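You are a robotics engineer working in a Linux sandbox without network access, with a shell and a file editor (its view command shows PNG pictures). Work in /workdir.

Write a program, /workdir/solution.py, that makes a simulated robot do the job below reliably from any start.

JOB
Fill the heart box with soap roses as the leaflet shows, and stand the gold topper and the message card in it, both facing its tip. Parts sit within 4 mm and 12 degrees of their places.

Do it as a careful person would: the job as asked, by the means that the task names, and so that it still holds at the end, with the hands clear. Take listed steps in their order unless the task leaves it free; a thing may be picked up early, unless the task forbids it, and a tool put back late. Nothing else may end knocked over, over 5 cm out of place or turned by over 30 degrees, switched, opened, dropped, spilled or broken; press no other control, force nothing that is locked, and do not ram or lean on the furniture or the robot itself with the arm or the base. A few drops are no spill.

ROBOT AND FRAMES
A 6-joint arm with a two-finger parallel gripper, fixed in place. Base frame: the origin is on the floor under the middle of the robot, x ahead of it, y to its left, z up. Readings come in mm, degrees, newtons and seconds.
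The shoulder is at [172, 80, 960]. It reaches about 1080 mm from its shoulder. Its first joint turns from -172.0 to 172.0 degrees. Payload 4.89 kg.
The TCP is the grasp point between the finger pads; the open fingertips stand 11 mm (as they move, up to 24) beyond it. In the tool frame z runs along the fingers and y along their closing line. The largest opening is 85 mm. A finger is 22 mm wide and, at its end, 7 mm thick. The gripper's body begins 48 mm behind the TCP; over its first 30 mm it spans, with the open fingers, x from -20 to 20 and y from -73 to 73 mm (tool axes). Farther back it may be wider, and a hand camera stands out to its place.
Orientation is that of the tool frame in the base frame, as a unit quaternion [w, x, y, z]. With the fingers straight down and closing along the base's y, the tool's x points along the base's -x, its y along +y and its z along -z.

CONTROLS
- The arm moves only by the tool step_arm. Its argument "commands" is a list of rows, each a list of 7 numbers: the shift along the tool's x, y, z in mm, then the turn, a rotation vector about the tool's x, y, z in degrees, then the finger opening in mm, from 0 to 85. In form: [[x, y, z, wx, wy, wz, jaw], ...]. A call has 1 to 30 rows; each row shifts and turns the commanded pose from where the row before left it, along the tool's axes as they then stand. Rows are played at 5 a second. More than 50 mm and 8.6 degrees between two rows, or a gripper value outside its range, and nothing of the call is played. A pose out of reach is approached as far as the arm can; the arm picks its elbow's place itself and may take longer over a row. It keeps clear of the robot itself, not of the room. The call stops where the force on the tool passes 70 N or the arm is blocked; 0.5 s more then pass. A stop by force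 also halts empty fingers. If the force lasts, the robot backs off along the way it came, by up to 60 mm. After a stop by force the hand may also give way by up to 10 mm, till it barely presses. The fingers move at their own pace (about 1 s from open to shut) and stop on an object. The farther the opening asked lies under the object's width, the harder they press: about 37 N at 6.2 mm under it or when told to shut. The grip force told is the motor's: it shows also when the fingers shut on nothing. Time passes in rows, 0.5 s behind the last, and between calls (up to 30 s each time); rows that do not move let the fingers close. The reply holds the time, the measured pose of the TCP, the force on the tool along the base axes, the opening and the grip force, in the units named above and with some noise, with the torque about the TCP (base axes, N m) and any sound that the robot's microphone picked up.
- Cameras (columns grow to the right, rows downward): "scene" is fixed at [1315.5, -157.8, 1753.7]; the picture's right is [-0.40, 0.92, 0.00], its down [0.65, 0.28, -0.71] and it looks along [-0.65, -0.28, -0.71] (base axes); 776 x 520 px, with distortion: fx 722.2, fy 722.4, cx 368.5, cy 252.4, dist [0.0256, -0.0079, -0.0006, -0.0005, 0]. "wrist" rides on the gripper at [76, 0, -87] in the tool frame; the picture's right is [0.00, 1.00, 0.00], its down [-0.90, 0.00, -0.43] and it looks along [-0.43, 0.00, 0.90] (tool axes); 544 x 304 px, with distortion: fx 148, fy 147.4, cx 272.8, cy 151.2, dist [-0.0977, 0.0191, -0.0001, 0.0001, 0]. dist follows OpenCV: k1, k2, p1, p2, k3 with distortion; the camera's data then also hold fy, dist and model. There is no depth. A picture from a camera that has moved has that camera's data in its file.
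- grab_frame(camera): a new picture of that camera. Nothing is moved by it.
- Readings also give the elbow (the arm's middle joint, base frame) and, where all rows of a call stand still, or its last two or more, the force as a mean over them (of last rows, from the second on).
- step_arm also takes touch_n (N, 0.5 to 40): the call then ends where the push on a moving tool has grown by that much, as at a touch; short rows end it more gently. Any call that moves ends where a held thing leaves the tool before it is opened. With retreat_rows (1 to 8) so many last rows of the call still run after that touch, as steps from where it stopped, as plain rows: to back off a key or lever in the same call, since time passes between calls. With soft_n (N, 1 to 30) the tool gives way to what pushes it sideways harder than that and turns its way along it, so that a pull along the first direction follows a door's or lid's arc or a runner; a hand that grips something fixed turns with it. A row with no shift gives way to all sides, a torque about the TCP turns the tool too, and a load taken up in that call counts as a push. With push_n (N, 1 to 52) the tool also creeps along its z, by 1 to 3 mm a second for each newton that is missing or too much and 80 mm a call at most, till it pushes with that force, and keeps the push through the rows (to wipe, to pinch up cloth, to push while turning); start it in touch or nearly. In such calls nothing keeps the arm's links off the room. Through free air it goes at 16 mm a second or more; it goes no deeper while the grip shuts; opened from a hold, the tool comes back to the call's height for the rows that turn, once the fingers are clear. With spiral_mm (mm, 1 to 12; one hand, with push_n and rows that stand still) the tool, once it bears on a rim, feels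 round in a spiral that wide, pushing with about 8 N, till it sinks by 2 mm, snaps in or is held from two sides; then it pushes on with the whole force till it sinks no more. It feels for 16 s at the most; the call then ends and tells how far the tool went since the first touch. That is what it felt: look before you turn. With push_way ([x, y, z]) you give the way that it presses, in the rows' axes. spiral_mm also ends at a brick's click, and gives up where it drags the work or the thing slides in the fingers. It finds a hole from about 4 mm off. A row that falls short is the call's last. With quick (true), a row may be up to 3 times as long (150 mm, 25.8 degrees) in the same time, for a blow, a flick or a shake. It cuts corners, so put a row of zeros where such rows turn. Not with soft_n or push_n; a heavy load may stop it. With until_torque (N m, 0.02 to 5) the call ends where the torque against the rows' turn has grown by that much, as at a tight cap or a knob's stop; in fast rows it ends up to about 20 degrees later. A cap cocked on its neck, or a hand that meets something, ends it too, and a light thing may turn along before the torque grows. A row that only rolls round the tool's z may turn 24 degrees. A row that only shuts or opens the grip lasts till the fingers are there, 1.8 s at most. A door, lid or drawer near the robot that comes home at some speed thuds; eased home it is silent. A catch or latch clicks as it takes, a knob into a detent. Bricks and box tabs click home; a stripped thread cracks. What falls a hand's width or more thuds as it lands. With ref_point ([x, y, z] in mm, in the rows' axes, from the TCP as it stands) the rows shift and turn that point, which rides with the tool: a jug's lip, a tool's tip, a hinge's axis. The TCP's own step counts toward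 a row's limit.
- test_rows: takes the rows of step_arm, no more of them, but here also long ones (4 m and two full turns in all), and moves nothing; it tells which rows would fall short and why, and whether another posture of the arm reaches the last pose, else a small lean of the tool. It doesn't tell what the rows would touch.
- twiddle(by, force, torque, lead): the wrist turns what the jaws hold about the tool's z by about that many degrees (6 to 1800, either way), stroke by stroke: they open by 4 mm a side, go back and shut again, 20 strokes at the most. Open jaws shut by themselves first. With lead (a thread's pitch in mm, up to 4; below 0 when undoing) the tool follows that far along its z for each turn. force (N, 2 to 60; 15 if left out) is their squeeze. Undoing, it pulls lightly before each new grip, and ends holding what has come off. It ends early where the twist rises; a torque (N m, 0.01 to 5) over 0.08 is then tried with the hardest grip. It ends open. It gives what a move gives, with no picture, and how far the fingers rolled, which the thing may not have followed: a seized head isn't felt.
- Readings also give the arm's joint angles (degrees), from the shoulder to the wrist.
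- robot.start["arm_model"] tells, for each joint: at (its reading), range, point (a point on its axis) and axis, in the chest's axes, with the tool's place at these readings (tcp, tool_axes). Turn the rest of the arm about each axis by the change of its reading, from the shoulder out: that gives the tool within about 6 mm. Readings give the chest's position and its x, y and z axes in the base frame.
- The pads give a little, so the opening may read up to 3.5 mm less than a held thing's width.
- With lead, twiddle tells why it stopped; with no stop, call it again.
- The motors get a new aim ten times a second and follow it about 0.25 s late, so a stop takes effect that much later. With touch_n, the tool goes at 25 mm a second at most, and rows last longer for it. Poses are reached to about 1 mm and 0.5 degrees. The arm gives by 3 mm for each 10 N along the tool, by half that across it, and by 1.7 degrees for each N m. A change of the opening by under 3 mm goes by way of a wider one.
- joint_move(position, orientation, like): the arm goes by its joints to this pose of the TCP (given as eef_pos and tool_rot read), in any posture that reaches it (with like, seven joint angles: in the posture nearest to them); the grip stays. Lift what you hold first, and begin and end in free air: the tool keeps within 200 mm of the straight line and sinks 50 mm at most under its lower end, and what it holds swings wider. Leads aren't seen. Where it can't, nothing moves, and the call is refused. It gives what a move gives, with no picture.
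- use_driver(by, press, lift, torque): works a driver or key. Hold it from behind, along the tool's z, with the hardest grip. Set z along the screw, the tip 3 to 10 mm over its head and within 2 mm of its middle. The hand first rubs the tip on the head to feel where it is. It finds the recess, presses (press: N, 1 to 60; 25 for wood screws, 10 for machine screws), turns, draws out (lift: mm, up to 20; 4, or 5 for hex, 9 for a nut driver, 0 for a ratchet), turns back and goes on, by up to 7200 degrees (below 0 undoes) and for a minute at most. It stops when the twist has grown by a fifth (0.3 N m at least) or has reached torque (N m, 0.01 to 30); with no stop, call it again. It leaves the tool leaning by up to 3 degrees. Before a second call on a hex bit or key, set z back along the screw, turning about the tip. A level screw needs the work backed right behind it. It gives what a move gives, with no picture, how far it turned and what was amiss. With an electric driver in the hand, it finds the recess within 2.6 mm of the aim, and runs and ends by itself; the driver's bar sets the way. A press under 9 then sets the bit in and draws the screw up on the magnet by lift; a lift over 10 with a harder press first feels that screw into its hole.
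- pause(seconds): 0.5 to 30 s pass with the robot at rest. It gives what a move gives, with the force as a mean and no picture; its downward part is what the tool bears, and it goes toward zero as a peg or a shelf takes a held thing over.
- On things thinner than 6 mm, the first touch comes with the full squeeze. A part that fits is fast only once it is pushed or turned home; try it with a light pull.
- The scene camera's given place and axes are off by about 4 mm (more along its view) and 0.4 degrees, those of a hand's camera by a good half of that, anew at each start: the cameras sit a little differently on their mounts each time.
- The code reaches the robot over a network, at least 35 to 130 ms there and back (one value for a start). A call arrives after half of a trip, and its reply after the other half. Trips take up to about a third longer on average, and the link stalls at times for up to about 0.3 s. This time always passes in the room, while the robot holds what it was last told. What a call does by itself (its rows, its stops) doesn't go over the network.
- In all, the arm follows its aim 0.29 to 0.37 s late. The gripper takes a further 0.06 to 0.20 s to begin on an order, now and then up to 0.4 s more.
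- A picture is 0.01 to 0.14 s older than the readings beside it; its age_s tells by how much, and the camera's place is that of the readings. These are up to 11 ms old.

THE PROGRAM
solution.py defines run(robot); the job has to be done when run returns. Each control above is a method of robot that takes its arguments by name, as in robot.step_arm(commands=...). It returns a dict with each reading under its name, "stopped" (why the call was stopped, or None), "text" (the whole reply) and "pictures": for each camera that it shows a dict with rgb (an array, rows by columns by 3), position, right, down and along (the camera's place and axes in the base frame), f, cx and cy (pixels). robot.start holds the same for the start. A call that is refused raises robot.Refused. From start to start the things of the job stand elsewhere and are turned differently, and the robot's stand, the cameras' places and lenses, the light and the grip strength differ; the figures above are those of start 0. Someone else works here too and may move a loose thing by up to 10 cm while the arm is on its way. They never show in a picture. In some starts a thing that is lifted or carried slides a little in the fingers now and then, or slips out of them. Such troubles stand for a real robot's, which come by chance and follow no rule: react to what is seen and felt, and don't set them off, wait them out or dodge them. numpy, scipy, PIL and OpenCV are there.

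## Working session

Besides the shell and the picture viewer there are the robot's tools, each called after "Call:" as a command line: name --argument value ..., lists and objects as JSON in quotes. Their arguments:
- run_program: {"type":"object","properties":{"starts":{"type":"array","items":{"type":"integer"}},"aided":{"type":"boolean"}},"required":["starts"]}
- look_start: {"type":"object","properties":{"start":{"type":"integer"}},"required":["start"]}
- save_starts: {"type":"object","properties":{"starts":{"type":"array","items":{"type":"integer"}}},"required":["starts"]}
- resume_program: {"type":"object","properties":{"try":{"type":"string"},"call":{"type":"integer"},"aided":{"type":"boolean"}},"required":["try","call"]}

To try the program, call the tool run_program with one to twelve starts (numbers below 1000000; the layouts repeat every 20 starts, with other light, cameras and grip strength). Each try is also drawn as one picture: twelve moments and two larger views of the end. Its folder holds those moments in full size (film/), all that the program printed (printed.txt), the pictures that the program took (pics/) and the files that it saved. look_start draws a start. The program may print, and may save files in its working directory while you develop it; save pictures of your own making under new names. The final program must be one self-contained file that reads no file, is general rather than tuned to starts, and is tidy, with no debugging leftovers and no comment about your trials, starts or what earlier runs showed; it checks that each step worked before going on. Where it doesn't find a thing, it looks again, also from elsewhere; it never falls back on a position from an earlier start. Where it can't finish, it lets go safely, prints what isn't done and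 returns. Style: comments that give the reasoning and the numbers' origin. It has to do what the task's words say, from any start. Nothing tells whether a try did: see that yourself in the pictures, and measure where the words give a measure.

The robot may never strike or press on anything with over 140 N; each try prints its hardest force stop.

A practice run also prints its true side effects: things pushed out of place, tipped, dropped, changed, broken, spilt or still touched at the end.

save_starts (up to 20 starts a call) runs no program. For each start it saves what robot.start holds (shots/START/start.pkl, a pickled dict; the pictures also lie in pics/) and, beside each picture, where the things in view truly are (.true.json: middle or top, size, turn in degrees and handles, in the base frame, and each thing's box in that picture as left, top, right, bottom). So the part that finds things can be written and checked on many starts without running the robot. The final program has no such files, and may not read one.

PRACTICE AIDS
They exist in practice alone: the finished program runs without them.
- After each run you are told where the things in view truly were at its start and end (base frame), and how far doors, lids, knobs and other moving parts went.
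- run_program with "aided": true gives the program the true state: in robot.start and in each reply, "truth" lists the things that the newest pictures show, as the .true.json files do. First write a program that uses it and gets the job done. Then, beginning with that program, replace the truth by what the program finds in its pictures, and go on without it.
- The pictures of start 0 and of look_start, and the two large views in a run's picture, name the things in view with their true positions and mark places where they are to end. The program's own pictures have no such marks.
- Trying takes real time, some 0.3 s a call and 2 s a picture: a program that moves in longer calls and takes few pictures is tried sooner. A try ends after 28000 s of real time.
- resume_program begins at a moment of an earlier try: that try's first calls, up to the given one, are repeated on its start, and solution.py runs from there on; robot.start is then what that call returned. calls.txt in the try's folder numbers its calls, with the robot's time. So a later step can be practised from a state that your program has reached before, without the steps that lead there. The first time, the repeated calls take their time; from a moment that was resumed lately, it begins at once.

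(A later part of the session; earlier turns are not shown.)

Call:
run_program --starts '[78,79,80,81,82,83,84,85,86,87,88,89]'

```text
start 78: the program ran to its end; ended at 664 s after 458 calls; force stops 0; side effects: none; picture: runs/029_start78/film.png
truly, at the start (base frame, mm): red soap rose middle [700.0, -580.0, 776.0], turned 180.0 degrees; red soap rose middle [816.0, -580.0, 776.0], turned 180.0 degrees; red soap rose middle [758.0, -522.0, 776.0], turned 180.0 degrees; pink soap rose middle [758.0, -580.0, 776.0], turned 180.0 degrees; red soap rose middle [700.0, -464.0, 776.0], turned 180.0 degrees; pink soap rose middle [816.0, -522.0, 776.0], turned 180.0 degrees; red soap rose middle [816.0, -464.0, 776.0], turned 180.0 degrees; red soap rose middle [262.0, -580.0, 776.0], turned 180.0 degrees; pink soap rose middle [320.0, -580.0, 776.0], turned 180.0 degrees; white soap rose middle [700.0, -522.0, 776.0], turned 180.0 degrees; pink soap rose middle [262.0, -522.0, 776.0], turned 180.0 degrees; red soap rose middle [204.0, -580.0, 776.0], turned 180.0 degrees; red soap rose middle [204.0, -522.0, 776.0], turned 180.0 degrees; pink soap rose middle [262.0, -464.0, 776.0], turned 180.0 degrees; red soap rose middle [320.0, -464.0, 776.0], turned 180.0 degrees; red soap rose middle [204.0, -464.0, 776.0], turned 180.0 degrees
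truly, at the end (base frame, mm): red soap rose middle [602.0, -527.0, 796.0], turned -180.0 degrees; red soap rose middle [508.0, -386.0, 796.0], turned 180.0 degrees; red soap rose middle [602.0, -481.0, 796.0], turned 180.0 degrees; pink soap rose middle [461.0, -481.0, 796.0], turned -180.0 degrees; red soap rose middle [556.0, -575.0, 796.0], turned 120.0 degrees; pink soap rose middle [508.0, -435.0, 796.0], turned 180.0 degrees; red soap rose middle [414.0, -482.0, 796.0], turned 180.0 degrees; red soap rose middle [555.0, -434.0, 796.0], turned 165.0 degrees; pink soap rose middle [555.0, -528.0, 796.0], turned -180.0 degrees; white soap rose middle [508.0, -482.0, 796.0], turned 179.0 degrees; pink soap rose middle [461.0, -528.0, 796.0], turned 135.0 degrees; red soap rose middle [461.0, -434.0, 796.0], turned -180.0 degrees; red soap rose middle [414.0, -528.0, 796.0], turned 180.0 degrees; pink soap rose middle [555.0, -481.0, 796.0], turned 121.0 degrees; red soap rose middle [508.0, -528.0, 796.0], turned -120.0 degrees; red soap rose middle [462.0, -575.0, 796.0], turned -180.0 degrees
The box is filled as the leaflet shows.

start 79: the program ran to its end; ended at 739 s after 484 calls; force stops 0; side effects: none; picture: runs/029_start79/film.png
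truly, at the start (base frame, mm): red soap rose middle [700.0, -580.0, 776.0], turned 180.0 degrees; red soap rose middle [816.0, -580.0, 776.0], turned 180.0 degrees; red soap rose middle [758.0, -522.0, 776.0], turned 180.0 degrees; pink soap rose middle [758.0, -580.0, 776.0], turned 180.0 degrees; red soap rose middle [700.0, -464.0, 776.0], turned 180.0 degrees; pink soap rose middle [816.0, -522.0, 776.0], turned 180.0 degrees; red soap rose middle [816.0, -464.0, 776.0], turned 180.0 degrees; red soap rose middle [262.0, -580.0, 776.0], turned 180.0 degrees; pink soap rose middle [320.0, -580.0, 776.0], turned 180.0 degrees; white soap rose middle [700.0, -522.0, 776.0], turned 180.0 degrees; pink soap rose middle [262.0, -522.0, 776.0], turned 180.0 degrees; red soap rose middle [204.0, -580.0, 776.0], turned 180.0 degrees; red soap rose middle [204.0, -522.0, 776.0], turned 180.0 degrees; pink soap rose middle [262.0, -464.0, 776.0], turned 180.0 degrees; red soap rose middle [320.0, -464.0, 776.0], turned 180.0 degrees; red soap rose middle [204.0, -464.0, 776.0], turned 180.0 degrees
truly, at the end (base frame, mm): red soap rose middle [599.0, -524.0, 796.0], turned 180.0 degrees; red soap rose middle [507.0, -383.0, 796.0], turned 180.0 degrees; red soap rose middle [600.0, -477.0, 796.0], turned 179.0 degrees; pink soap rose middle [459.0, -477.0, 796.0], turned 180.0 degrees; red soap rose middle [552.0, -571.0, 796.0], turned 120.0 degrees; pink soap rose middle [506.0, -431.0, 796.0], turned 180.0 degrees; red soap rose middle [412.0, -477.0, 796.0], turned 180.0 degrees; red soap rose middle [553.0, -430.0, 796.0], turned 164.0 degrees; pink soap rose middle [552.0, -525.0, 796.0], turned 180.0 degrees; white soap rose middle [506.0, -478.0, 796.0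], turned 180.0 degrees; pink soap rose middle [459.0, -525.0, 796.0], turned 135.0 degrees; red soap rose middle [459.0, -429.0, 796.0], turned 180.0 degrees; red soap rose middle [411.0, -523.0, 796.0], turned -180.0 degrees; pink soap rose middle [553.0, -478.0, 796.0], turned 120.0 degrees; red soap rose middle [505.0, -524.0, 796.0], turned -120.0 degrees; red soap rose middle [458.0, -570.0, 796.0], turned -180.0 degrees
The box is filled as the leaflet shows.

start 80: the program ran to its end; ended at 687 s after 487 calls; force stops 0; side effects: none; picture: runs/029_start80/film.png
truly, at the start (base frame, mm): red soap rose middle [700.0, -580.0, 776.0], turned 180.0 degrees; red soap rose middle [816.0, -580.0, 776.0], turned 180.0 degrees; red soap rose middle [758.0, -522.0, 776.0], turned 180.0 degrees; pink soap rose middle [758.0, -580.0, 776.0], turned 180.0 degrees; red soap rose middle [700.0, -464.0, 776.0], turned 180.0 degrees; pink soap rose middle [816.0, -522.0, 776.0], turned 180.0 degrees; red soap rose middle [816.0, -464.0, 776.0], turned 180.0 degrees; red soap rose middle [262.0, -580.0, 776.0], turned 180.0 degrees; pink soap rose middle [320.0, -580.0, 776.0], turned 180.0 degrees; white soap rose middle [700.0, -522.0, 776.0], turned 180.0 degrees; pink soap rose middle [262.0, -522.0, 776.0], turned 180.0 degrees; red soap rose middle [204.0, -580.0, 776.0], turned 180.0 degrees; red soap rose middle [204.0, -522.0, 776.0], turned 180.0 degrees; pink soap rose middle [262.0, -464.0, 776.0], turned 180.0 degrees; red soap rose middle [320.0, -464.0, 776.0], turned 180.0 degrees; red soap rose middle [204.0, -464.0, 776.0], turned 180.0 degrees
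truly, at the end (base frame, mm): red soap rose middle [601.0, -529.0, 796.0], turned 179.0 degrees; red soap rose middle [508.0, -385.0, 796.0], turned 179.0 degrees; red soap rose middle [601.0, -482.0, 796.0], turned 179.0 degrees; pink soap rose middle [460.0, -479.0, 796.0], turned 179.0 degrees; red soap rose middle [553.0, -575.0, 796.0], turned 119.0 degrees; pink soap rose middle [508.0, -433.0, 796.0], turned 179.0 degrees; red soap rose middle [413.0, -478.0, 796.0], turned 179.0 degrees; red soap rose middle [555.0, -434.0, 796.0], turned 164.0 degrees; pink soap rose middle [553.0, -528.0, 796.0], turned 179.0 degrees; white soap rose middle [507.0, -480.0, 796.0], turned 179.0 degrees; pink soap rose middle [459.0, -526.0, 796.0], turned 179.0 degrees; red soap rose middle [461.0, -433.0, 796.0], turned 179.0 degrees; red soap rose middle [412.0, -525.0, 796.0], turned 180.0 degrees; pink soap rose middle [554.0, -481.0, 796.0], turned 119.0 degrees; red soap rose middle [506.0, -527.0, 796.0], turned -121.0 degrees; red soap rose middle [459.0, -573.0, 796.0], turned 179.0 degrees
The box is filled as the leaflet shows.

start 81: the program ran to its end; ended at 670 s after 450 calls; force stops 0; side effects: none; picture: runs/029_start81/film.png
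truly, at the start (base frame, mm): red soap rose middle [700.0, -580.0, 776.0], turned 180.0 degrees; red soap rose middle [816.0, -580.0, 776.0], turned 180.0 degrees; red soap rose middle [758.0, -522.0, 776.0], turned 180.0 degrees; pink soap rose middle [758.0, -580.0, 776.0], turned 180.0 degrees; red soap rose middle [700.0, -464.0, 776.0], turned 180.0 degrees; pink soap rose middle [816.0, -522.0, 776.0], turned 180.0 degrees; red soap rose middle [816.0, -464.0, 776.0], turned 180.0 degrees; red soap rose middle [262.0, -580.0, 776.0], turned 180.0 degrees; pink soap rose middle [320.0, -580.0, 776.0], turned 180.0 degrees; white soap rose middle [700.0, -522.0, 776.0], turned 180.0 degrees; pink soap rose middle [262.0, -522.0, 776.0], turned 180.0 degrees; red soap rose middle [204.0, -580.0, 776.0], turned 180.0 degrees; red soap rose middle [204.0, -522.0, 776.0], turned 180.0 degrees; pink soap rose middle [262.0, -464.0, 776.0], turned 180.0 degrees; red soap rose middle [320.0, -464.0, 776.0], turned 180.0 degrees; red soap rose middle [204.0, -464.0, 776.0], turned 180.0 degrees
truly, at the end (base frame, mm): red soap rose middle [602.0, -529.0, 796.0], turned 180.0 degrees; red soap rose middle [508.0, -386.0, 796.0], turned 180.0 degrees; red soap rose middle [602.0, -481.0, 796.0], turned 180.0 degrees; pink soap rose middle [461.0, -480.0, 796.0], turned 179.0 degrees; red soap rose middle [554.0, -574.0, 796.0], turned 119.0 degrees; pink soap rose middle [508.0, -433.0, 796.0], turned 179.0 degrees; red soap rose middle [413.0, -527.0, 796.0], turned -180.0 degrees; red soap rose middle [556.0, -434.0, 796.0], turned 164.0 degrees; pink soap rose middle [554.0, -527.0, 796.0], turned 179.0 degrees; white soap rose middle [508.0, -481.0, 796.0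], turned 180.0 degrees; pink soap rose middle [461.0, -527.0, 796.0], turned 180.0 degrees; red soap rose middle [461.0, -434.0, 796.0], turned 180.0 degrees; red soap rose middle [414.0, -480.0, 796.0], turned 180.0 degrees; pink soap rose middle [555.0, -481.0, 796.0], turned 120.0 degrees; red soap rose middle [508.0, -528.0, 796.0], turned -120.0 degrees; red soap rose middle [461.0, -574.0, 796.0], turned -179.0 degrees
The box is filled as the leaflet shows.

start 82: the program ran to its end; ended at 718 s after 511 calls; force stops 0; side effects: none; picture: runs/029_start82/film.png
truly, at the start (base frame, mm): red soap rose middle [700.0, -580.0, 776.0], turned 180.0 degrees; red soap rose middle [816.0, -580.0, 776.0], turned 180.0 degrees; red soap rose middle [758.0, -522.0, 776.0], turned 180.0 degrees; pink soap rose middle [758.0, -580.0, 776.0], turned 180.0 degrees; red soap rose middle [700.0, -464.0, 776.0], turned 180.0 degrees; pink soap rose middle [816.0, -522.0, 776.0], turned 180.0 degrees; red soap rose middle [816.0, -464.0, 776.0], turned 180.0 degrees; red soap rose middle [262.0, -580.0, 776.0], turned 180.0 degrees; pink soap rose middle [320.0, -580.0, 776.0], turned 180.0 degrees; white soap rose middle [700.0, -522.0, 776.0], turned 180.0 degrees; pink soap rose middle [262.0, -522.0, 776.0], turned 180.0 degrees; red soap rose middle [204.0, -580.0, 776.0], turned 180.0 degrees; red soap rose middle [204.0, -522.0, 776.0], turned 180.0 degrees; pink soap rose middle [262.0, -464.0, 776.0], turned 180.0 degrees; red soap rose middle [320.0, -464.0, 776.0], turned 180.0 degrees; red soap rose middle [204.0, -464.0, 776.0], turned 180.0 degrees
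truly, at the end (base frame, mm): red soap rose middle [603.0, -525.0, 796.0], turned 180.0 degrees; red soap rose middle [507.0, -384.0, 796.0], turned -180.0 degrees; red soap rose middle [602.0, -478.0, 796.0], turned 180.0 degrees; pink soap rose middle [461.0, -479.0, 796.0], turned -180.0 degrees; red soap rose middle [556.0, -572.0, 796.0], turned -135.0 degrees; pink soap rose middle [508.0, -432.0, 796.0], turned 180.0 degrees; red soap rose middle [415.0, -526.0, 796.0], turned -180.0 degrees; red soap rose middle [555.0, -431.0, 796.0], turned 164.0 degrees; pink soap rose middle [556.0, -525.0, 796.0], turned -180.0 degrees; white soap rose middle [508.0, -479.0, 796.0], turned -180.0 degrees; pink soap rose middle [462.0, -526.0, 796.0], turned 135.0 degrees; red soap rose middle [461.0, -432.0, 796.0], turned -180.0 degrees; red soap rose middle [414.0, -479.0, 796.0], turned -180.0 degrees; pink soap rose middle [555.0, -478.0, 796.0], turned 120.0 degrees; red soap rose middle [509.0, -526.0, 796.0], turned -119.0 degrees; red soap rose middle [462.0, -572.0, 796.0], turned -180.0 degrees
The box is filled as the leaflet shows.

start 83: the program ran to its end; ended at 688 s after 503 calls; force stops 0; side effects: none; picture: runs/029_start83/film.png
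truly, at the start (base frame, mm): red soap rose middle [700.0, -580.0, 776.0], turned 180.0 degrees; red soap rose middle [816.0, -580.0, 776.0], turned 180.0 degrees; red soap rose middle [758.0, -522.0, 776.0], turned 180.0 degrees; pink soap rose middle [758.0, -580.0, 776.0], turned 180.0 degrees; red soap rose middle [700.0, -464.0, 776.0], turned 180.0 degrees; pink soap rose middle [816.0, -522.0, 776.0], turned 180.0 degrees; red soap rose middle [816.0, -464.0, 776.0], turned 180.0 degrees; red soap rose middle [262.0, -580.0, 776.0], turned 180.0 degrees; pink soap rose middle [320.0, -580.0, 776.0], turned 180.0 degrees; white soap rose middle [700.0, -522.0, 776.0], turned 180.0 degrees; pink soap rose middle [262.0, -522.0, 776.0], turned 180.0 degrees; red soap rose middle [204.0, -580.0, 776.0], turned 180.0 degrees; red soap rose middle [204.0, -522.0, 776.0], turned 180.0 degrees; pink soap rose middle [262.0, -464.0, 776.0], turned 180.0 degrees; red soap rose middle [320.0, -464.0, 776.0], turned 180.0 degrees; red soap rose middle [204.0, -464.0, 776.0], turned 180.0 degrees
truly, at the end (base frame, mm): red soap rose middle [598.0, -525.0, 796.0], turned -180.0 degrees; red soap rose middle [502.0, -385.0, 796.0], turned 179.0 degrees; red soap rose middle [597.0, -478.0, 796.0], turned -179.0 degrees; pink soap rose middle [456.0, -480.0, 796.0], turned -179.0 degrees; red soap rose middle [551.0, -573.0, 796.0], turned 120.0 degrees; pink soap rose middle [502.0, -433.0, 796.0], turned -180.0 degrees; red soap rose middle [409.0, -481.0, 796.0], turned -180.0 degrees; red soap rose middle [549.0, -432.0, 796.0], turned 180.0 degrees; pink soap rose middle [551.0, -527.0, 796.0], turned -180.0 degrees; white soap rose middle [503.0, -480.0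, 796.0], turned -179.0 degrees; pink soap rose middle [457.0, -528.0, 796.0], turned -180.0 degrees; red soap rose middle [455.0, -434.0, 796.0], turned -180.0 degrees; red soap rose middle [410.0, -528.0, 796.0], turned -180.0 degrees; pink soap rose middle [550.0, -479.0, 796.0], turned 120.0 degrees; red soap rose middle [504.0, -527.0, 796.0], turned -120.0 degrees; red soap rose middle [457.0, -574.0, 796.0], turned -180.0 degrees
The box is filled as the leaflet shows.

start 84: the program ran to its end; ended at 662 s after 467 calls; force stops 0; side effects: none; picture: runs/029_start84/film.png
truly, at the start (base frame, mm): red soap rose middle [700.0, -580.0, 776.0], turned 180.0 degrees; red soap rose middle [816.0, -580.0, 776.0], turned 180.0 degrees; red soap rose middle [758.0, -522.0, 776.0], turned 180.0 degrees; pink soap rose middle [758.0, -580.0, 776.0], turned 180.0 degrees; red soap rose middle [700.0, -464.0, 776.0], turned 180.0 degrees; pink soap rose middle [816.0, -522.0, 776.0], turned 180.0 degrees; red soap rose middle [816.0, -464.0, 776.0], turned 180.0 degrees; red soap rose middle [262.0, -580.0, 776.0], turned 180.0 degrees; pink soap rose middle [320.0, -580.0, 776.0], turned 180.0 degrees; white soap rose middle [700.0, -522.0, 776.0], turned 180.0 degrees; pink soap rose middle [262.0, -522.0, 776.0], turned 180.0 degrees; red soap rose middle [204.0, -580.0, 776.0], turned 180.0 degrees; red soap rose middle [204.0, -522.0, 776.0], turned 180.0 degrees; pink soap rose middle [262.0, -464.0, 776.0], turned 180.0 degrees; red soap rose middle [320.0, -464.0, 776.0], turned 180.0 degrees; red soap rose middle [204.0, -464.0, 776.0], turned 180.0 degrees
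truly, at the end (base frame, mm): red soap rose middle [601.0, -528.0, 796.0], turned 180.0 degrees; red soap rose middle [506.0, -388.0, 796.0], turned 180.0 degrees; red soap rose middle [600.0, -480.0, 796.0], turned 180.0 degrees; pink soap rose middle [459.0, -482.0, 796.0], turned -180.0 degrees; red soap rose middle [554.0, -574.0, 796.0], turned 119.0 degrees; pink soap rose middle [506.0, -435.0, 796.0], turned -180.0 degrees; red soap rose middle [412.0, -482.0, 796.0], turned -180.0 degrees; red soap rose middle [553.0, -435.0, 796.0], turned 180.0 degrees; pink soap rose middle [554.0, -528.0, 796.0], turned -180.0 degrees; white soap rose middle [506.0, -481.0, 796.0], turned -180.0 degrees; pink soap rose middle [460.0, -528.0, 796.0], turned -180.0 degrees; red soap rose middle [459.0, -435.0, 796.0], turned -180.0 degrees; red soap rose middle [413.0, -529.0, 796.0], turned -179.0 degrees; pink soap rose middle [553.0, -481.0, 796.0], turned 120.0 degrees; red soap rose middle [507.0, -528.0, 796.0], turned -119.0 degrees; red soap rose middle [460.0, -575.0, 796.0], turned -179.0 degrees
The box is filled as the leaflet shows.

start 85: the program ran to its end; ended at 668 s after 503 calls; force stops 0; side effects: none; picture: runs/029_start85/film.png
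truly, at the start (base frame, mm): red soap rose middle [700.0, -580.0, 776.0], turned 180.0 degrees; red soap rose middle [816.0, -580.0, 776.0], turned 180.0 degrees; red soap rose middle [758.0, -522.0, 776.0], turned 180.0 degrees; pink soap rose middle [758.0, -580.0, 776.0], turned 180.0 degrees; red soap rose middle [700.0, -464.0, 776.0], turned 180.0 degrees; pink soap rose middle [816.0, -522.0, 776.0], turned 180.0 degrees; red soap rose middle [816.0, -464.0, 776.0], turned 180.0 degrees; red soap rose middle [262.0, -580.0, 776.0], turned 180.0 degrees; pink soap rose middle [320.0, -580.0, 776.0], turned 180.0 degrees; white soap rose middle [700.0, -522.0, 776.0], turned 180.0 degrees; pink soap rose middle [262.0, -522.0, 776.0], turned 180.0 degrees; red soap rose middle [204.0, -580.0, 776.0], turned 180.0 degrees; red soap rose middle [204.0, -522.0, 776.0], turned 180.0 degrees; pink soap rose middle [262.0, -464.0, 776.0], turned 180.0 degrees; red soap rose middle [320.0, -464.0, 776.0], turned 180.0 degrees; red soap rose middle [204.0, -464.0, 776.0], turned 180.0 degrees
truly, at the end (base frame, mm): red soap rose middle [598.0, -528.0, 796.0], turned -180.0 degrees; red soap rose middle [504.0, -386.0, 796.0], turned 179.0 degrees; red soap rose middle [598.0, -481.0, 796.0], turned -180.0 degrees; pink soap rose middle [457.0, -481.0, 796.0], turned -180.0 degrees; red soap rose middle [550.0, -574.0, 796.0], turned 120.0 degrees; pink soap rose middle [504.0, -434.0, 796.0], turned 179.0 degrees; red soap rose middle [410.0, -481.0, 796.0], turned -180.0 degrees; red soap rose middle [551.0, -434.0, 796.0], turned 164.0 degrees; pink soap rose middle [551.0, -527.0, 796.0], turned 180.0 degrees; white soap rose middle [504.0, -480.0,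 796.0], turned -180.0 degrees; pink soap rose middle [457.0, -527.0, 796.0], turned 180.0 degrees; red soap rose middle [457.0, -434.0, 796.0], turned -180.0 degrees; red soap rose middle [410.0, -528.0, 796.0], turned -180.0 degrees; pink soap rose middle [551.0, -480.0, 796.0], turned 119.0 degrees; red soap rose middle [504.0, -528.0, 796.0], turned -120.0 degrees; red soap rose middle [457.0, -575.0, 796.0], turned 180.0 degrees
The box is filled as the leaflet shows.

start 86: the program ran to its end; ended at 639 s after 446 calls; force stops 0; side effects: none; picture: runs/029_start86/film.png
truly, at the start (base frame, mm): red soap rose middle [700.0, -580.0, 776.0], turned 180.0 degrees; red soap rose middle [816.0, -580.0, 776.0], turned 180.0 degrees; red soap rose middle [758.0, -522.0, 776.0], turned 180.0 degrees; pink soap rose middle [758.0, -580.0, 776.0], turned 180.0 degrees; red soap rose middle [700.0, -464.0, 776.0], turned 180.0 degrees; pink soap rose middle [816.0, -522.0, 776.0], turned 180.0 degrees; red soap rose middle [816.0, -464.0, 776.0], turned 180.0 degrees; red soap rose middle [262.0, -580.0, 776.0], turned 180.0 degrees; pink soap rose middle [320.0, -580.0, 776.0], turned 180.0 degrees; white soap rose middle [700.0, -522.0, 776.0], turned 180.0 degrees; pink soap rose middle [262.0, -522.0, 776.0], turned 180.0 degrees; red soap rose middle [204.0, -580.0, 776.0], turned 180.0 degrees; red soap rose middle [204.0, -522.0, 776.0], turned 180.0 degrees; pink soap rose middle [262.0, -464.0, 776.0], turned 180.0 degrees; red soap rose middle [320.0, -464.0, 776.0], turned 180.0 degrees; red soap rose middle [204.0, -464.0, 776.0], turned 180.0 degrees
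truly, at the end (base frame, mm): red soap rose middle [599.0, -531.0, 796.0], turned 180.0 degrees; red soap rose middle [505.0, -390.0, 796.0], turned 179.0 degrees; red soap rose middle [599.0, -483.0, 796.0], turned 180.0 degrees; pink soap rose middle [458.0, -484.0, 796.0], turned 180.0 degrees; red soap rose middle [552.0, -577.0, 796.0], turned 119.0 degrees; pink soap rose middle [505.0, -437.0, 796.0], turned 135.0 degrees; red soap rose middle [411.0, -484.0, 796.0], turned 180.0 degrees; red soap rose middle [552.0, -437.0, 796.0], turned 164.0 degrees; pink soap rose middle [552.0, -531.0, 796.0], turned 180.0 degrees; white soap rose middle [505.0, -484.0, 796.0], turned 180.0 degrees; pink soap rose middle [458.0, -531.0, 796.0], turned 179.0 degrees; red soap rose middle [458.0, -436.0, 796.0], turned -180.0 degrees; red soap rose middle [411.0, -530.0, 796.0], turned 180.0 degrees; pink soap rose middle [552.0, -484.0, 796.0], turned 120.0 degrees; red soap rose middle [505.0, -531.0, 796.0], turned -120.0 degrees; red soap rose middle [458.0, -578.0, 796.0], turned -180.0 degrees
The box is filled as the leaflet shows.

start 87: the program ran to its end; ended at 658 s after 470 calls; force stops 0; side effects: none; picture: runs/029_start87/film.png
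truly, at the start (base frame, mm): red soap rose middle [700.0, -580.0, 776.0], turned 180.0 degrees; red soap rose middle [816.0, -580.0, 776.0], turned 180.0 degrees; red soap rose middle [758.0, -522.0, 776.0], turned 180.0 degrees; pink soap rose middle [758.0, -580.0, 776.0], turned 180.0 degrees; red soap rose middle [700.0, -464.0, 776.0], turned 180.0 degrees; pink soap rose middle [816.0, -522.0, 776.0], turned 180.0 degrees; red soap rose middle [816.0, -464.0, 776.0], turned 180.0 degrees; red soap rose middle [262.0, -580.0, 776.0], turned 180.0 degrees; pink soap rose middle [320.0, -580.0, 776.0], turned 180.0 degrees; white soap rose middle [700.0, -522.0, 776.0], turned 180.0 degrees; pink soap rose middle [262.0, -522.0, 776.0], turned 180.0 degrees; red soap rose middle [204.0, -580.0, 776.0], turned 180.0 degrees; red soap rose middle [204.0, -522.0, 776.0], turned 180.0 degrees; pink soap rose middle [262.0, -464.0, 776.0], turned 180.0 degrees; red soap rose middle [320.0, -464.0, 776.0], turned 180.0 degrees; red soap rose middle [204.0, -464.0, 776.0], turned 180.0 degrees
truly, at the end (base frame, mm): red soap rose middle [602.0, -531.0, 796.0], turned -180.0 degrees; red soap rose middle [507.0, -390.0, 796.0], turned 180.0 degrees; red soap rose middle [602.0, -483.0, 796.0], turned -180.0 degrees; pink soap rose middle [460.0, -485.0, 796.0], turned -180.0 degrees; red soap rose middle [555.0, -578.0, 796.0], turned 120.0 degrees; pink soap rose middle [507.0, -437.0, 796.0], turned -180.0 degrees; red soap rose middle [413.0, -485.0, 796.0], turned -180.0 degrees; red soap rose middle [554.0, -437.0, 796.0], turned 165.0 degrees; pink soap rose middle [555.0, -531.0, 796.0], turned -180.0 degrees; white soap rose middle [508.0, -484.0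, 796.0], turned 180.0 degrees; pink soap rose middle [461.0, -531.0, 796.0], turned 179.0 degrees; red soap rose middle [460.0, -437.0, 796.0], turned -180.0 degrees; red soap rose middle [414.0, -532.0, 796.0], turned -180.0 degrees; pink soap rose middle [555.0, -484.0, 796.0], turned 120.0 degrees; red soap rose middle [508.0, -531.0, 796.0], turned -120.0 degrees; red soap rose middle [461.0, -578.0, 796.0], turned -180.0 degrees
the card: it slipped out of the fingers
The box is filled as the leaflet shows.

start 88: the program ran to its end; ended at 651 s after 454 calls; force stops 0; side effects: none; picture: runs/029_start88/film.png
truly, at the start (base frame, mm): red soap rose middle [700.0, -580.0, 776.0], turned 180.0 degrees; red soap rose middle [816.0, -580.0, 776.0], turned 180.0 degrees; red soap rose middle [758.0, -522.0, 776.0], turned 180.0 degrees; pink soap rose middle [758.0, -580.0, 776.0], turned 180.0 degrees; red soap rose middle [700.0, -464.0, 776.0], turned 180.0 degrees; pink soap rose middle [816.0, -522.0, 776.0], turned 180.0 degrees; red soap rose middle [816.0, -464.0, 776.0], turned 180.0 degrees; red soap rose middle [262.0, -580.0, 776.0], turned 180.0 degrees; pink soap rose middle [320.0, -580.0, 776.0], turned 180.0 degrees; white soap rose middle [700.0, -522.0, 776.0], turned 180.0 degrees; pink soap rose middle [262.0, -522.0, 776.0], turned 180.0 degrees; red soap rose middle [204.0, -580.0, 776.0], turned 180.0 degrees; red soap rose middle [204.0, -522.0, 776.0], turned 180.0 degrees; pink soap rose middle [262.0, -464.0, 776.0], turned 180.0 degrees; red soap rose middle [320.0, -464.0, 776.0], turned 180.0 degrees; red soap rose middle [204.0, -464.0, 776.0], turned 180.0 degrees
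truly, at the end (base frame, mm): red soap rose middle [599.0, -530.0, 796.0], turned -180.0 degrees; red soap rose middle [504.0, -391.0, 796.0], turned -180.0 degrees; red soap rose middle [599.0, -483.0, 796.0], turned -179.0 degrees; pink soap rose middle [458.0, -485.0, 796.0], turned -180.0 degrees; red soap rose middle [553.0, -578.0, 796.0], turned 135.0 degrees; pink soap rose middle [504.0, -437.0, 796.0], turned -180.0 degrees; red soap rose middle [411.0, -486.0, 796.0], turned -180.0 degrees; red soap rose middle [551.0, -438.0, 796.0], turned -180.0 degrees; pink soap rose middle [553.0, -531.0, 796.0], turned 180.0 degrees; white soap rose middle [505.0, -484.0, 796.0], turned -180.0 degrees; pink soap rose middle [458.0, -532.0, 796.0], turned -180.0 degrees; red soap rose middle [458.0, -438.0, 796.0], turned -180.0 degrees; red soap rose middle [411.0, -533.0, 796.0], turned -179.0 degrees; pink soap rose middle [552.0, -484.0, 796.0], turned 120.0 degrees; red soap rose middle [505.0, -531.0, 796.0], turned -120.0 degrees; red soap rose middle [459.0, -579.0, 796.0], turned -179.0 degrees
The box is filled as the leaflet shows.

start 89: the program ran to its end; ended at 644 s after 474 calls; force stops 0; side effects: none; picture: runs/029_start89/film.png
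truly, at the start (base frame, mm): red soap rose middle [700.0, -580.0, 776.0], turned 180.0 degrees; red soap rose middle [816.0, -580.0, 776.0], turned 180.0 degrees; red soap rose middle [758.0, -522.0, 776.0], turned 180.0 degrees; pink soap rose middle [758.0, -580.0, 776.0], turned 180.0 degrees; red soap rose middle [700.0, -464.0, 776.0], turned 180.0 degrees; pink soap rose middle [816.0, -522.0, 776.0], turned 180.0 degrees; red soap rose middle [816.0, -464.0, 776.0], turned 180.0 degrees; red soap rose middle [262.0, -580.0, 776.0], turned 180.0 degrees; pink soap rose middle [320.0, -580.0, 776.0], turned 180.0 degrees; white soap rose middle [700.0, -522.0, 776.0], turned 180.0 degrees; pink soap rose middle [262.0, -522.0, 776.0], turned 180.0 degrees; red soap rose middle [204.0, -580.0, 776.0], turned 180.0 degrees; red soap rose middle [204.0, -522.0, 776.0], turned 180.0 degrees; pink soap rose middle [262.0, -464.0, 776.0], turned 180.0 degrees; red soap rose middle [320.0, -464.0, 776.0], turned 180.0 degrees; red soap rose middle [204.0, -464.0, 776.0], turned 180.0 degrees
truly, at the end (base frame, mm): red soap rose middle [600.0, -530.0, 796.0], turned 180.0 degrees; red soap rose middle [507.0, -388.0, 796.0], turned 180.0 degrees; red soap rose middle [601.0, -482.0, 796.0], turned 179.0 degrees; pink soap rose middle [460.0, -482.0, 796.0], turned 180.0 degrees; red soap rose middle [553.0, -576.0, 796.0], turned 120.0 degrees; pink soap rose middle [507.0, -436.0, 796.0], turned 135.0 degrees; red soap rose middle [412.0, -529.0, 796.0], turned 180.0 degrees; red soap rose middle [554.0, -435.0, 796.0], turned 165.0 degrees; pink soap rose middle [553.0, -530.0, 796.0], turned 180.0 degrees; white soap rose middle [507.0, -483.0, 796.0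], turned 179.0 degrees; pink soap rose middle [459.0, -529.0, 796.0], turned 179.0 degrees; red soap rose middle [460.0, -434.0, 796.0], turned 180.0 degrees; red soap rose middle [413.0, -482.0, 796.0], turned 180.0 degrees; pink soap rose middle [554.0, -482.0, 796.0], turned 120.0 degrees; red soap rose middle [506.0, -529.0, 796.0], turned -121.0 degrees; red soap rose middle [459.0, -576.0, 796.0], turned -180.0 degrees
The box is filled as the leaflet shows.
```

```bash
cd /workdir && sed -n 420,900p solution.py
```

```text
    # A card twisted by over a degree jams in the slit. The true yaw is the one along which the
    # edges of holder, slit and card, averaged over their length, come out sharpest.
    grid = np.stack(np.meshgrid(np.arange(-28, 28.1, 0.5), np.arange(-24, 24.1, 0.25)), -1)
    yaws = holder.yaw + np.arange(-8, 8.05, 0.1)
    profiles = [view.colours(Frame(holder.origin, yaw).at(grid))[..., 2].mean(1) for yaw in yaws]
    sharpness = np.sum(np.diff(profiles) ** 2, 1)
    return Frame(holder.origin, yaws[np.argmax(ndimage.gaussian_filter1d(sharpness, 5))])


def find_topper(view, around):
    """The frame of the topper's heart (u along its face), or None. From above it is a bar that
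    is yellower than the board, glints and all."""
    plan = Plan(view, Frame(around, 0.0), 36, 0.5)
    yellow = plan.rgb[..., 1] - plan.rgb[..., 2]
    gold = np.clip(yellow / np.percentile(yellow, 65) - 1.15, 0, 0.3) / 0.3
    score, heart = plan.match(gold, rectangle(HEART_WIDTH, 5), 4, 15)
    return heart if score > 0.4 else None


def shows_message(view, top):
    """Whether red writing shows on a card. top: the frame of its top edge (u along it).
    The writing lies 10 to 25 mm under that edge and reads 1.14 or more; blank card, 1.01."""
    across, under = np.meshgrid(np.arange(-14, 14, 0.5), np.arange(8, 32, 0.5))
    rgb = view.colours(top.at(np.stack([across, 0 * across], -1)) - under[..., None] * UP)
    paper, ink = np.percentile((rgb[..., 0] + rgb[..., 2]) / (2 * rgb[..., 1]), [30, 97])
    return 0.88 < paper < 1.05 and ink > 1.06 * paper


def find_slot(view, guess):
    """The frame of the card's slot near a guess of it, or None."""
    plan = Plan(view, guess, 40, 0.5)
    near = (abs(plan.uv[..., 0]) < SLOT_LENGTH / 2 + 7) & (abs(plan.uv[..., 1]) < 7)
    dark = dark_marks(plan) * near
    labels, count = ndimage.label((dark > 0.5 * dark.max()) & ~is_rosy(plan.rgb))
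    if dark.max() < 0.3 or count == 0:
        return None
    line = labels == 1 + np.argmax(np.bincount(labels.ravel())[1:])
    u, v = plan.uv[line].T
    slope, offset = np.polyfit(u, v, 1, w=np.sqrt(dark[line]))
    ends = np.percentile(u, [2, 98])
    if abs(ends[1] - ends[0] - SLOT_LENGTH) > 5:
        return None
    middle = ends.mean()
    return Frame(guess.at((middle, offset + slope * middle)), guess.yaw + np.degrees(slope))


def greenness(rgb):
    """High on a stem, zero on foam whether lit or shaded, and about -0.4 on grey and wood."""
    red, green, blue = np.moveaxis(rgb / FOAM_RGB, -1, 0)
    return (2 * green - red - blue) / (green + 0.3)  # the 0.3 keeps down the grain in the dark


def warmth(rgb):
    """High on gold, and zero on foam whether lit or shaded."""
    red, green, _ = np.moveaxis(rgb / FOAM_RGB, -1, 0)
    return red - green


def paleness(rgb):
    """Higher on the card than on foam and on any rose."""
    return (rgb / FOAM_RGB)[..., ::2].min(-1)


@dataclass
class Line:
    """How the thin lower end of a held part shows against the foam."""
    contrast: Callable
    length: float  # how much of it the camera sees
    swing: float   # how far its end may have swung along the pads
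    roll: float    # and from one pad toward the other, which only a round head allows


STEM = Line(lambda rgb: greenness(rgb).clip(0), 10, 16, 16)
# The spike's warmth is about 0.35. Its collar glints and would outshine it.
SPIKE = Line(lambda rgb: warmth(rgb).clip(0, 0.35), 10, 18, 5)
EDGE = Line(paleness, 40, 24, 5)


def find_end(view, root, end, line):
    """The pixel at which a line that runs from root toward end really ends, or None. There its
    last stretch stands out most from its flanks, and what lies beyond it least."""
    contrast = line.contrast(view.rgb)
    tip, base, inner = view.pixels([end, root, end + unit(root - end) * line.length])
    scale = view.lens[0, 0] / np.linalg.norm(end - view.eye)
    shifts = [np.arange(-reach * scale, reach * scale, 0.2) for reach in (line.roll, line.swing)]
    tips = tip + np.stack(np.meshgrid(*shifts), -1).reshape(-1, 1, 2)
    along = (tips - base) / np.linalg.norm(tips - base, axis=-1, keepdims=True)
    aside = along[..., ::-1] * (1, -1)

    def sample(pixels):
        return ndimage.map_coordinates(contrast, pixels.T[::-1], order=1).T

    def stretch(first, last, side=0):
        return sample(tips + along * np.linspace(first, last, 10)[:, None] + side * aside)

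    def flanks(first, last):
        return np.maximum(stretch(first, last, -4), stretch(first, last, 4))

    # Only an unbroken line can be the part, which rules out holes. The parts give 0.15 and
    # more, bare foam 0.03. Of the ends of such lines, the true one has the sharpest step.
    seen = -np.linalg.norm(tip - inner)
    body = (stretch(seen, -2) - flanks(seen, -2)).min(1)
    if body.max() < 0.07:
        return None
    # Where the flanks rise ahead, the line isn't ending but widening into a collar.
    ground = np.minimum(flanks(-2.5, 0), flanks(0, 2.5))
    step = ((stretch(-2.5, 0) - flanks(-2.5, 0)).mean(1)
            - (stretch(0, 2.5) - ground).mean(1).clip(0))
    best = np.argmax(np.where(body >= 0.4 * body.max(), step, -np.inf))
    # Sideways, the middle of the last few pixels is more exact than the best step.
    sides = np.linspace(-3, 3, 25)
    last = tips[best] + along[best] * np.linspace(-5, -1, 9)[:, None]
    profile = sample(last[:, None] + aside[best] * sides[:, None]).mean(0)
    weights = (profile - (profile.max() + max(profile[0], profile[-1])) / 2).clip(1e-9)
    return tips[best, 0] + aside[best, 0] * np.average(sides, weights=weights)


def stray_marks(view, colour, standing, racks, scale):
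    """Where a picture shows petals of this colour, and where a stem or its cup, leaving out
    the standing roses whose tops are given. scale: pixels to a mm."""
    red, green, blue = np.moveaxis(view.rgb, -1, 0)
    # A head's outline, with 2 mm to spare, and the cup under it.
    rose = np.array([radius * heading(yaw) - under * UP for yaw in range(0, 360, 30)
                     for under, radius in ((0, 20.5), (12, 20.5), (HEAD_HEIGHT, 11))])
    free = np.ones(red.shape, bool)
    for top in standing:
        free &= ~view.covered_by(top + rose)
    labels, _ = ndimage.label((greenness(view.rgb) > 0.15) & free)
    # The holes in the foam are as green, but cover under 40 square mm.
    stem = (labels > 0) & (np.bincount(labels.ravel())[labels] > 60 * scale ** 2)
    if colour == "white":  # it has about a tenth less blue for its red than the racks
        tops = [view.covered_by(rack.at(RACK_CELLS, RACK_TOP - ROSE_TOP)) for rack in racks]
        grey = is_grey(view.rgb) & np.any(tops, 0)
        coolness = blue / np.maximum(red, 1)
        coolness /= np.median(coolness[grey]) if grey.any() else 1
        petals = ((coolness > 0.8) & (coolness < 0.96) & (green > 55)
                  & (abs(red + blue - 2 * green) < 0.16 * green))
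    else:
        petals = is_rosy(view.rgb) & ((red > 2.7 * green) == (colour == "red"))
    return np.stack([petals & free, stem], -1).astype(np.float32)


def find_head(views, marks, plan, allowed):
    """The middle of a stray head, however it lies and on whatever, and how well it fits. It is
    the point, from the board up, on which the marks of all views meet."""
    def within(radius, shares):  # the marked area round each cell, in units of a head's
        area = cv2.filter2D(shares, -1, plan.disc(radius).astype(np.float32))
        return area / plan.disc(16).sum()

    fits = []
    for height in np.arange(BOARD_TOP + 8, HEAD_HEIGHT + 20, 2 * plan.cell):
        points = plan.points + height * UP
        petals, stem = np.mean([view.sample(mark, points) for view, mark in zip(views, marks)],
                               0).transpose(2, 0, 1)
        inside, round_about = within(16, petals), within(26, petals)
        # The cup may cover part of the head. It and the stem count only beside petals.
        green = 0.5 * within(16, stem) + 1.5 * np.minimum(within(34, stem), 0.15)
        fit = 1.5 * inside - 0.5 * round_about + green * np.minimum(inside / 0.2, 1)
        fit = ndimage.gaussian_filter(fit, 2.5 / plan.cell) * allowed
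        fits.append((fit.max(), points[np.unravel_index(fit.argmax(), fit.shape)]))
    return max(fits, key=lambda fit: fit[0])


def find_stem(views, head, ground):
    """The direction of a stray rose's stem. ground: the greenness of what it lies on. Where
    none shows, it is taken to be hidden under the head."""
    axes = np.array([np.sin(tilt) * heading(yaw) - np.cos(tilt) * UP
                     for yaw in range(0, 360, 6) for tilt in np.radians(range(35, 180, 8))])
    stems, fit = head + axes[:, None] * np.linspace(20, 34, 8)[:, None], 0
    for view in views:
        aside = np.cross(axes, head - view.eye)[:, None]
        aside *= 7 / np.linalg.norm(aside, axis=-1, keepdims=True)
        stem, left, right = (np.maximum(greenness(view.colours(stems + side * aside)), ground)
                             for side in (0, -1, 1))
        fit = fit + (stem - (left + right) / 2).mean(1) / len(views)
    return axes[fit.argmax()] if fit.max() > 0.08 else -UP


# ---------------------------------------------------------------------------- the arm

class Trouble(Exception):
    """A step didn't work."""


class Slipped(Trouble):
    """The part is no longer in the fingers."""


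CAMERA = np.array([76.0, 0.0, -87.0])  # in the tool frame


def hand(yaw, lean=0.0):
    """The hand pointing down with its camera toward yaw. A positive lean tips it toward the
    camera's side, so that the camera sees more of what hangs under the fingers."""
    upright = np.stack([heading(yaw), -heading(yaw + 90), -UP], 1)
    return Rotation.from_matrix(upright) * Rotation.from_rotvec([0, -np.radians(lean), 0])


def hand_points():
    """Points 6 to 12 mm apart throughout the hand, opened for a rose, in the tool frame."""
    blocks = [((-11, 11), (23, 31), (-17, 22)),      # a pad
              ((-19, 19), (23, 53), (-40, -17)),     # its knuckle
              ((-20, 20), (0, 73), (-90, -40)),      # the links
              ((-58, 38), (0, 38), (-130, -88)),     # the body
              ((-50, 50), (0, 50), (-220, -130)),    # the wrist
              ((64, 100), (0, 15), (-125, -86))]     # the camera
    half = np.array([point for block in blocks for point in itertools.product(
        *(np.linspace(low, high, min(int((high - low) / 6) + 2, 9)) for low, high in block))])
    return np.vstack([half, half * (1, -1, 1)])


class Arm:
    """Moves to poses in the base frame. step_arm adds its rows to the pose last commanded,
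    so that pose (aim) is kept here beside the measured one."""

    def __init__(self, robot):
        self.robot, self.jaw = robot, 85.0
        self.read(robot.start)
        self.aim, self.aim_turn = self.place, self.turn

    def read(self, reply):
        w, x, y, z = reply["tool_rot"]
        self.place, self.turn = np.array(reply["eef_pos"], float), Rotation.from_quat([x, y, z, w])
        self.width = reply["gripper_width"]
        self.force, self.torque = np.array(reply["ft_force"]), np.array(reply["torque"])

    def point(self, in_tool):
        return self.place + self.turn.apply(in_tool)

    def in_tool(self, point):
        return self.turn.inv().apply(point - self.place)

    def rows(self, place, turn, step):
        """Equal rows from the aim to a pose, within the limits of 50 mm and 8.6 degrees."""
        shift, twist = place - self.aim, (self.aim_turn.inv() * turn).as_rotvec()
        count = int(max(np.linalg.norm(shift) / step, np.degrees(np.linalg.norm(twist)) / 8)) + 1
        turns = self.aim_turn * Rotation.from_rotvec(np.outer(np.arange(count) / count, twist))
        return [[*row.tolist(), *np.degrees(twist / count).tolist(), self.jaw]
                for row in turns.inv().apply(shift / count)]

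    def reaches(self, place, turn):
        reply = self.robot.test_rows(commands=self.rows(place, turn, 400)[:30])
        return "every row is in reach" in reply["text"]

    def move(self, place=None, turn=None, jaw=None, step=45.0, rest=0, **options):
        """One straight move, then `rest` still rows. Returns why it stopped early, or None."""
        place = self.aim if place is None else place
        turn = self.aim_turn if turn is None else turn
        self.jaw = self.jaw if jaw is None else float(jaw)
        rows = self.rows(place, turn, step) + [[0.0] * 6 + [self.jaw]] * rest
        for first in range(0, len(rows), 30):
            reply = self.robot.step_arm(commands=rows[first:first + 30], **options)
            self.read(reply)
            if reply["stopped"]:
                self.aim, self.aim_turn = self.place, self.turn
                if "left the tool" in reply["stopped"]:
                    raise Slipped("it slipped out of the fingers")
                return reply["stopped"]
        # A row out of reach ends a call without a stop. Otherwise the arm is within 5 mm.
        if np.linalg.norm(self.place - place) > 9 or (self.turn.inv() * turn).magnitude() > 0.04:
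            self.aim, self.aim_turn = self.place, self.turn
            return "fell short"
        self.aim, self.aim_turn = place, turn
        return None

    def go(self, place=None, turn=None, **options):
        """A move through free air, which nothing should stop."""
        place = self.aim if place is None else place
        turn = self.aim_turn if turn is None else turn
        stopped = self.move(place, turn, **options)
        if stopped == "fell short":  # or the aim was out of step, which that has mended
            stopped = self.move(place, turn, **options)
        if stopped:
            raise Trouble(f"the arm {stopped}")

    def rise(self, z, **options):
        if self.aim[2] < z - 1:
            self.go(np.r_[self.aim[:2], z], **options)

    def travel(self, place, turn, height, **options):
        """Up to a height, across, and down to a pose."""
        self.rise(height)
        over = np.r_[place[:2], max(height, place[2])]
        # The wrist can't turn the camera through the side that faces away from the robot.
        side = bearing(place)
        before, after = (wrap(yaw_of(t.apply([1, 0, 0])) - side) for t in (self.aim_turn, turn))
        if abs(after - before) > 170:
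            self.go((self.aim + over) / 2, hand(side + (before + after) / 2))
        if over[2] > place[2] + 1:
            self.go(over, turn)
        self.go(place, turn, **options)

    def settle(self, in_tool, goal, tolerance):
        """Brings a point of the tool to a goal nearby, unless it touches something. The joints
        stick and leave 1 to 3 mm of error, which the readings show, so it is commanded away."""
        for _ in range(6):
            error = goal - self.point(in_tool)
            if (np.linalg.norm(error * (1, 1, 0.3)) < tolerance
                    or self.move(self.aim + error * 0.85, step=3, rest=1, touch_n=5)):
                return

    def give_way(self):
        """Yields a little to the twist and the side load on a part that binds in a slit."""
        self.go(rest=3)  # still rows give the load as a mean
        twist = np.radians(np.clip(5 * self.torque[2], -1, 1))
        self.go(self.aim + np.r_[np.clip(0.3 * self.force[:2], -1, 1), 0],
                Rotation.from_rotvec(twist * UP) * self.aim_turn, rest=1)

    def draw_out(self, length):
        """Lifts a gripped part out of its holder. The board is loose and would come along with
        a part that binds, so the pull is kept to 3 N."""
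        top = self.aim[2] + length
        for _ in range(6):
            if not self.move(np.r_[self.aim[:2], top], step=3, touch_n=3):
                return
            self.give_way()
        raise Trouble("it is stuck in its holder")

    def lower(self, depth, force, step):
        """Goes down until it touches with this force. Returns whether it did."""
        return bool(self.move(self.aim - depth * UP, step=step, touch_n=force))


def bearing(place):
    """The heading from a place to the robot. With the camera on that side the hand leans away
    from the robot, which lengthens its reach, and keeps off whatever stands behind the work."""
    return yaw_of(SHOULDER - place)


@dataclass
class Held:
    """A part in the fingers, in the tool frame. Where it slides, it swings about the pads."""
    pivot: np.ndarray  # where the pads hold it
    foot: np.ndarray   # the middle of its lower end
    mark: np.ndarray   # the point of that end which the camera sees
    width: float       # the opening at which it was gripped
    home: np.ndarray   # where its foot stood, in the base frame
    home_turn: Rotation  # how the hand was turned there
    home_depth: float  # how deep it stood there

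    @property
    def axis(self):
        return unit(self.foot - self.pivot)

    def swing(self, start, end):
        """Swings it by the turn from one direction to another."""
        arms = np.array([self.foot, self.mark]) - self.pivot
        self.foot, self.mark = self.pivot + turn_between(start, end).apply(arms)

    def swing_to(self, eye, ray):
        """Swings it until its mark lies on a ray from the camera."""
        arm, to_pivot = self.mark - self.pivot, self.pivot - eye
        beyond = np.sqrt(max(arm @ arm - to_pivot @ to_pivot + (ray @ to_pivot) ** 2, 0))
        self.swing(arm, ray * (ray @ to_pivot + beyond) - to_pivot)

    def lengthen(self, by):
        shift = self.axis * by
        self.foot, self.mark = self.foot + shift, self.mark + shift


def angle_between(a, b):
    return np.degrees(np.arccos(np.clip(unit(a) @ unit(b), -1, 1)))


def turn_between(a, b):
    """The smallest turn that takes one direction to another."""
    axis = np.cross(unit(a), unit(b))
    sine = np.linalg.norm(axis)
    return Rotation.from_rotvec(axis * np.arctan2(sine, unit(a) @ unit(b)) / max(sine, 1e-9))


# ---------------------------------------------------------------------------- the job

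# At these leans the stem's tip shows beyond the rose's head or the topper's collar. With more
# lean the fingers would brush the neighbouring roses.
ROSE_LEAN, TOPPER_LEAN = 13.0, 20.0
ROSE_AXIS = hand(0, ROSE_LEAN).inv().apply(-UP)  # how a rose should hang in the tool frame
# The hand makes up for a part that hangs askew by up to this; the fingers have no room for more.
MOST_TILT = 16.0
# A head grips at 35 mm; 6 mm less presses with 15 to 37 N, which soap bears.
ROSE_OPEN, ROSE_GRIP, ROSE_RELEASE = 46.0, 29.0, 44.0
FLAT_OPEN = 30.0    # for the card and the topper, which may lean by 10 mm in their holders
FINGER_REACH = 24.0  # the fingertips beyond the TCP
HOVER = HEAD_HEIGHT + 8  # a part's foot this high over the foam passes over the roses
# Tipped by this, the card's lower corner leads the other by 7 mm. It is set down CARD_MARGIN
# inside the slot's end, which is more than the camera may be wrong about it.
CARD_TIP, CARD_MARGIN = 10.0, 12.0
# A hole takes a stem from 2 mm off, and the slot takes the card's corner from 0.5 mm off.
ROUND_PROBES = [2.2 * heading(angle)[:2] for angle in (0, 180, 90, 270, 45, 225, 135, 315)]
SLOT_PROBES = [(0, v) for v in (0.6, -0.6, 0, 1.2, -1.2, 0.3, -0.3, 1.8, -1.8, 0.9, -0.9, 0)]
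TRIES = 8  # for each part


class Job:
    def __init__(self, robot):
        self.robot, self.arm = robot, Arm(robot)
        self.mount, self.balance = np.zeros(6), np.ones(3)
        self.hand_points = hand_points()
        self.box = self.holder = self.topper = self.held = None
        self.racks = []
        self.stock = []      # the roses in the racks
        self.begun = set()   # the holes whose roses have left the stock
        self.filled = set()  # the holes that hold their parts
        self.failed_grips = []

    # ------------------------------------------------------------------------ looking

    @property
    def foam(self):
        return self.box.origin[2]

    def look(self, camera="wrist"):
        picture = self.robot.grab_frame(camera=camera)["pictures"][camera]
        return View(picture, self.mount, self.balance) if camera == "wrist" else View(picture)

    def look_from(self, eye, yaw, lean):
        """A picture with the camera at eye; the hand leans further where the arm's reach asks."""
        for more in (0, 12, 24):
            turn = hand(yaw, lean + more)
            place = eye - turn.apply(CAMERA)
            if self.arm.reaches(place, turn):
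                self.arm.travel(place, turn, self.travel_height(), rest=2)
                return self.look()
        raise Trouble("a place to look from is out of reach")

    def look_down_on(self, place, height, yaw=None):
        """A view from straight above; the lean brings the place near the picture's middle."""
        return self.look_from(place + height * UP, bearing(place) if yaw is None else yaw, -10)

    def overview(self, yaw_change=0.0):
        """From 340 mm up the whole board shows, with its length across the picture."""
        yaw = self.box.yaw + self.camera_side(90, -90) + yaw_change
        return self.look_down_on(self.box.origin, 340, yaw)

    def travel_height(self):
        """The TCP's height at which empty fingers pass over everything, even a standing card."""
        return self.foam + SEATED_TOP["card"] + FINGER_REACH + 10

    def sightings(self):
        """Pictures in which to seek the box: those at hand, then from other places."""
        yield View(self.robot.start["pictures"]["scene"])
        yield View(self.robot.start["pictures"]["wrist"])
        height = max(self.arm.place[2], SHOULDER[2]) + 120
        first = yaw_of(self.arm.place - SHOULDER)
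        for swing in (0, -40, -80, -40, 0, 40, 80):
            place = np.r_[(SHOULDER + 480 * heading(first + swing))[:2], height]
            self.arm.travel(place, hand(bearing(place), -10), height, rest=2)
            yield self.look("scene")
            yield self.look()

    def find_box(self):
        """Finds the box, and calibrates the hand camera and the colours on it."""
        for sighting in self.sightings():
            self.box = find_empty_box(sighting)
            if self.box and self.measure_box():
                return
        self.box = None
        raise Trouble("the heart box wasn't found")

    def measure_box(self):
        for _ in range(2):  # a guess from afar is up to 100 mm off; from above, about 10 mm
            view, guess = self.overview(), self.box
            self.box = find_empty_box(view) or guess
            if np.linalg.norm(self.box.origin - guess.origin) < 60:
                break
        if self.box is guess:
            return False
        # Turning the hand tells the mount's sideways error from the box's place, and leaning
        # it tells the error along the fingers from the box's height.
        pictures, side = [view.picture], bearing(self.box.origin)
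        for turn, lean, back, height in ((-60, 0, 60, 230), (0, -20, 0, 240), (0, 20, 130, 190),
                                         (60, 0, 60, 230)):
            eye = self.box.origin + back * heading(side + turn) + height * UP
            pictures.append(self.look_from(eye, side + turn, lean).picture)
        mount, box, misfit = calibrate(pictures, self.box)
        if misfit > 0.25:  # a good fit leaves under 0.1 pixel
            return False
        self.mount, self.box = mount, box
        foam = Plan(View(view.picture, mount), box, 60, 2.0).rgb
        self.balance = FOAM_RGB / np.median(foam.reshape(-1, 3), 0)
        return True
```

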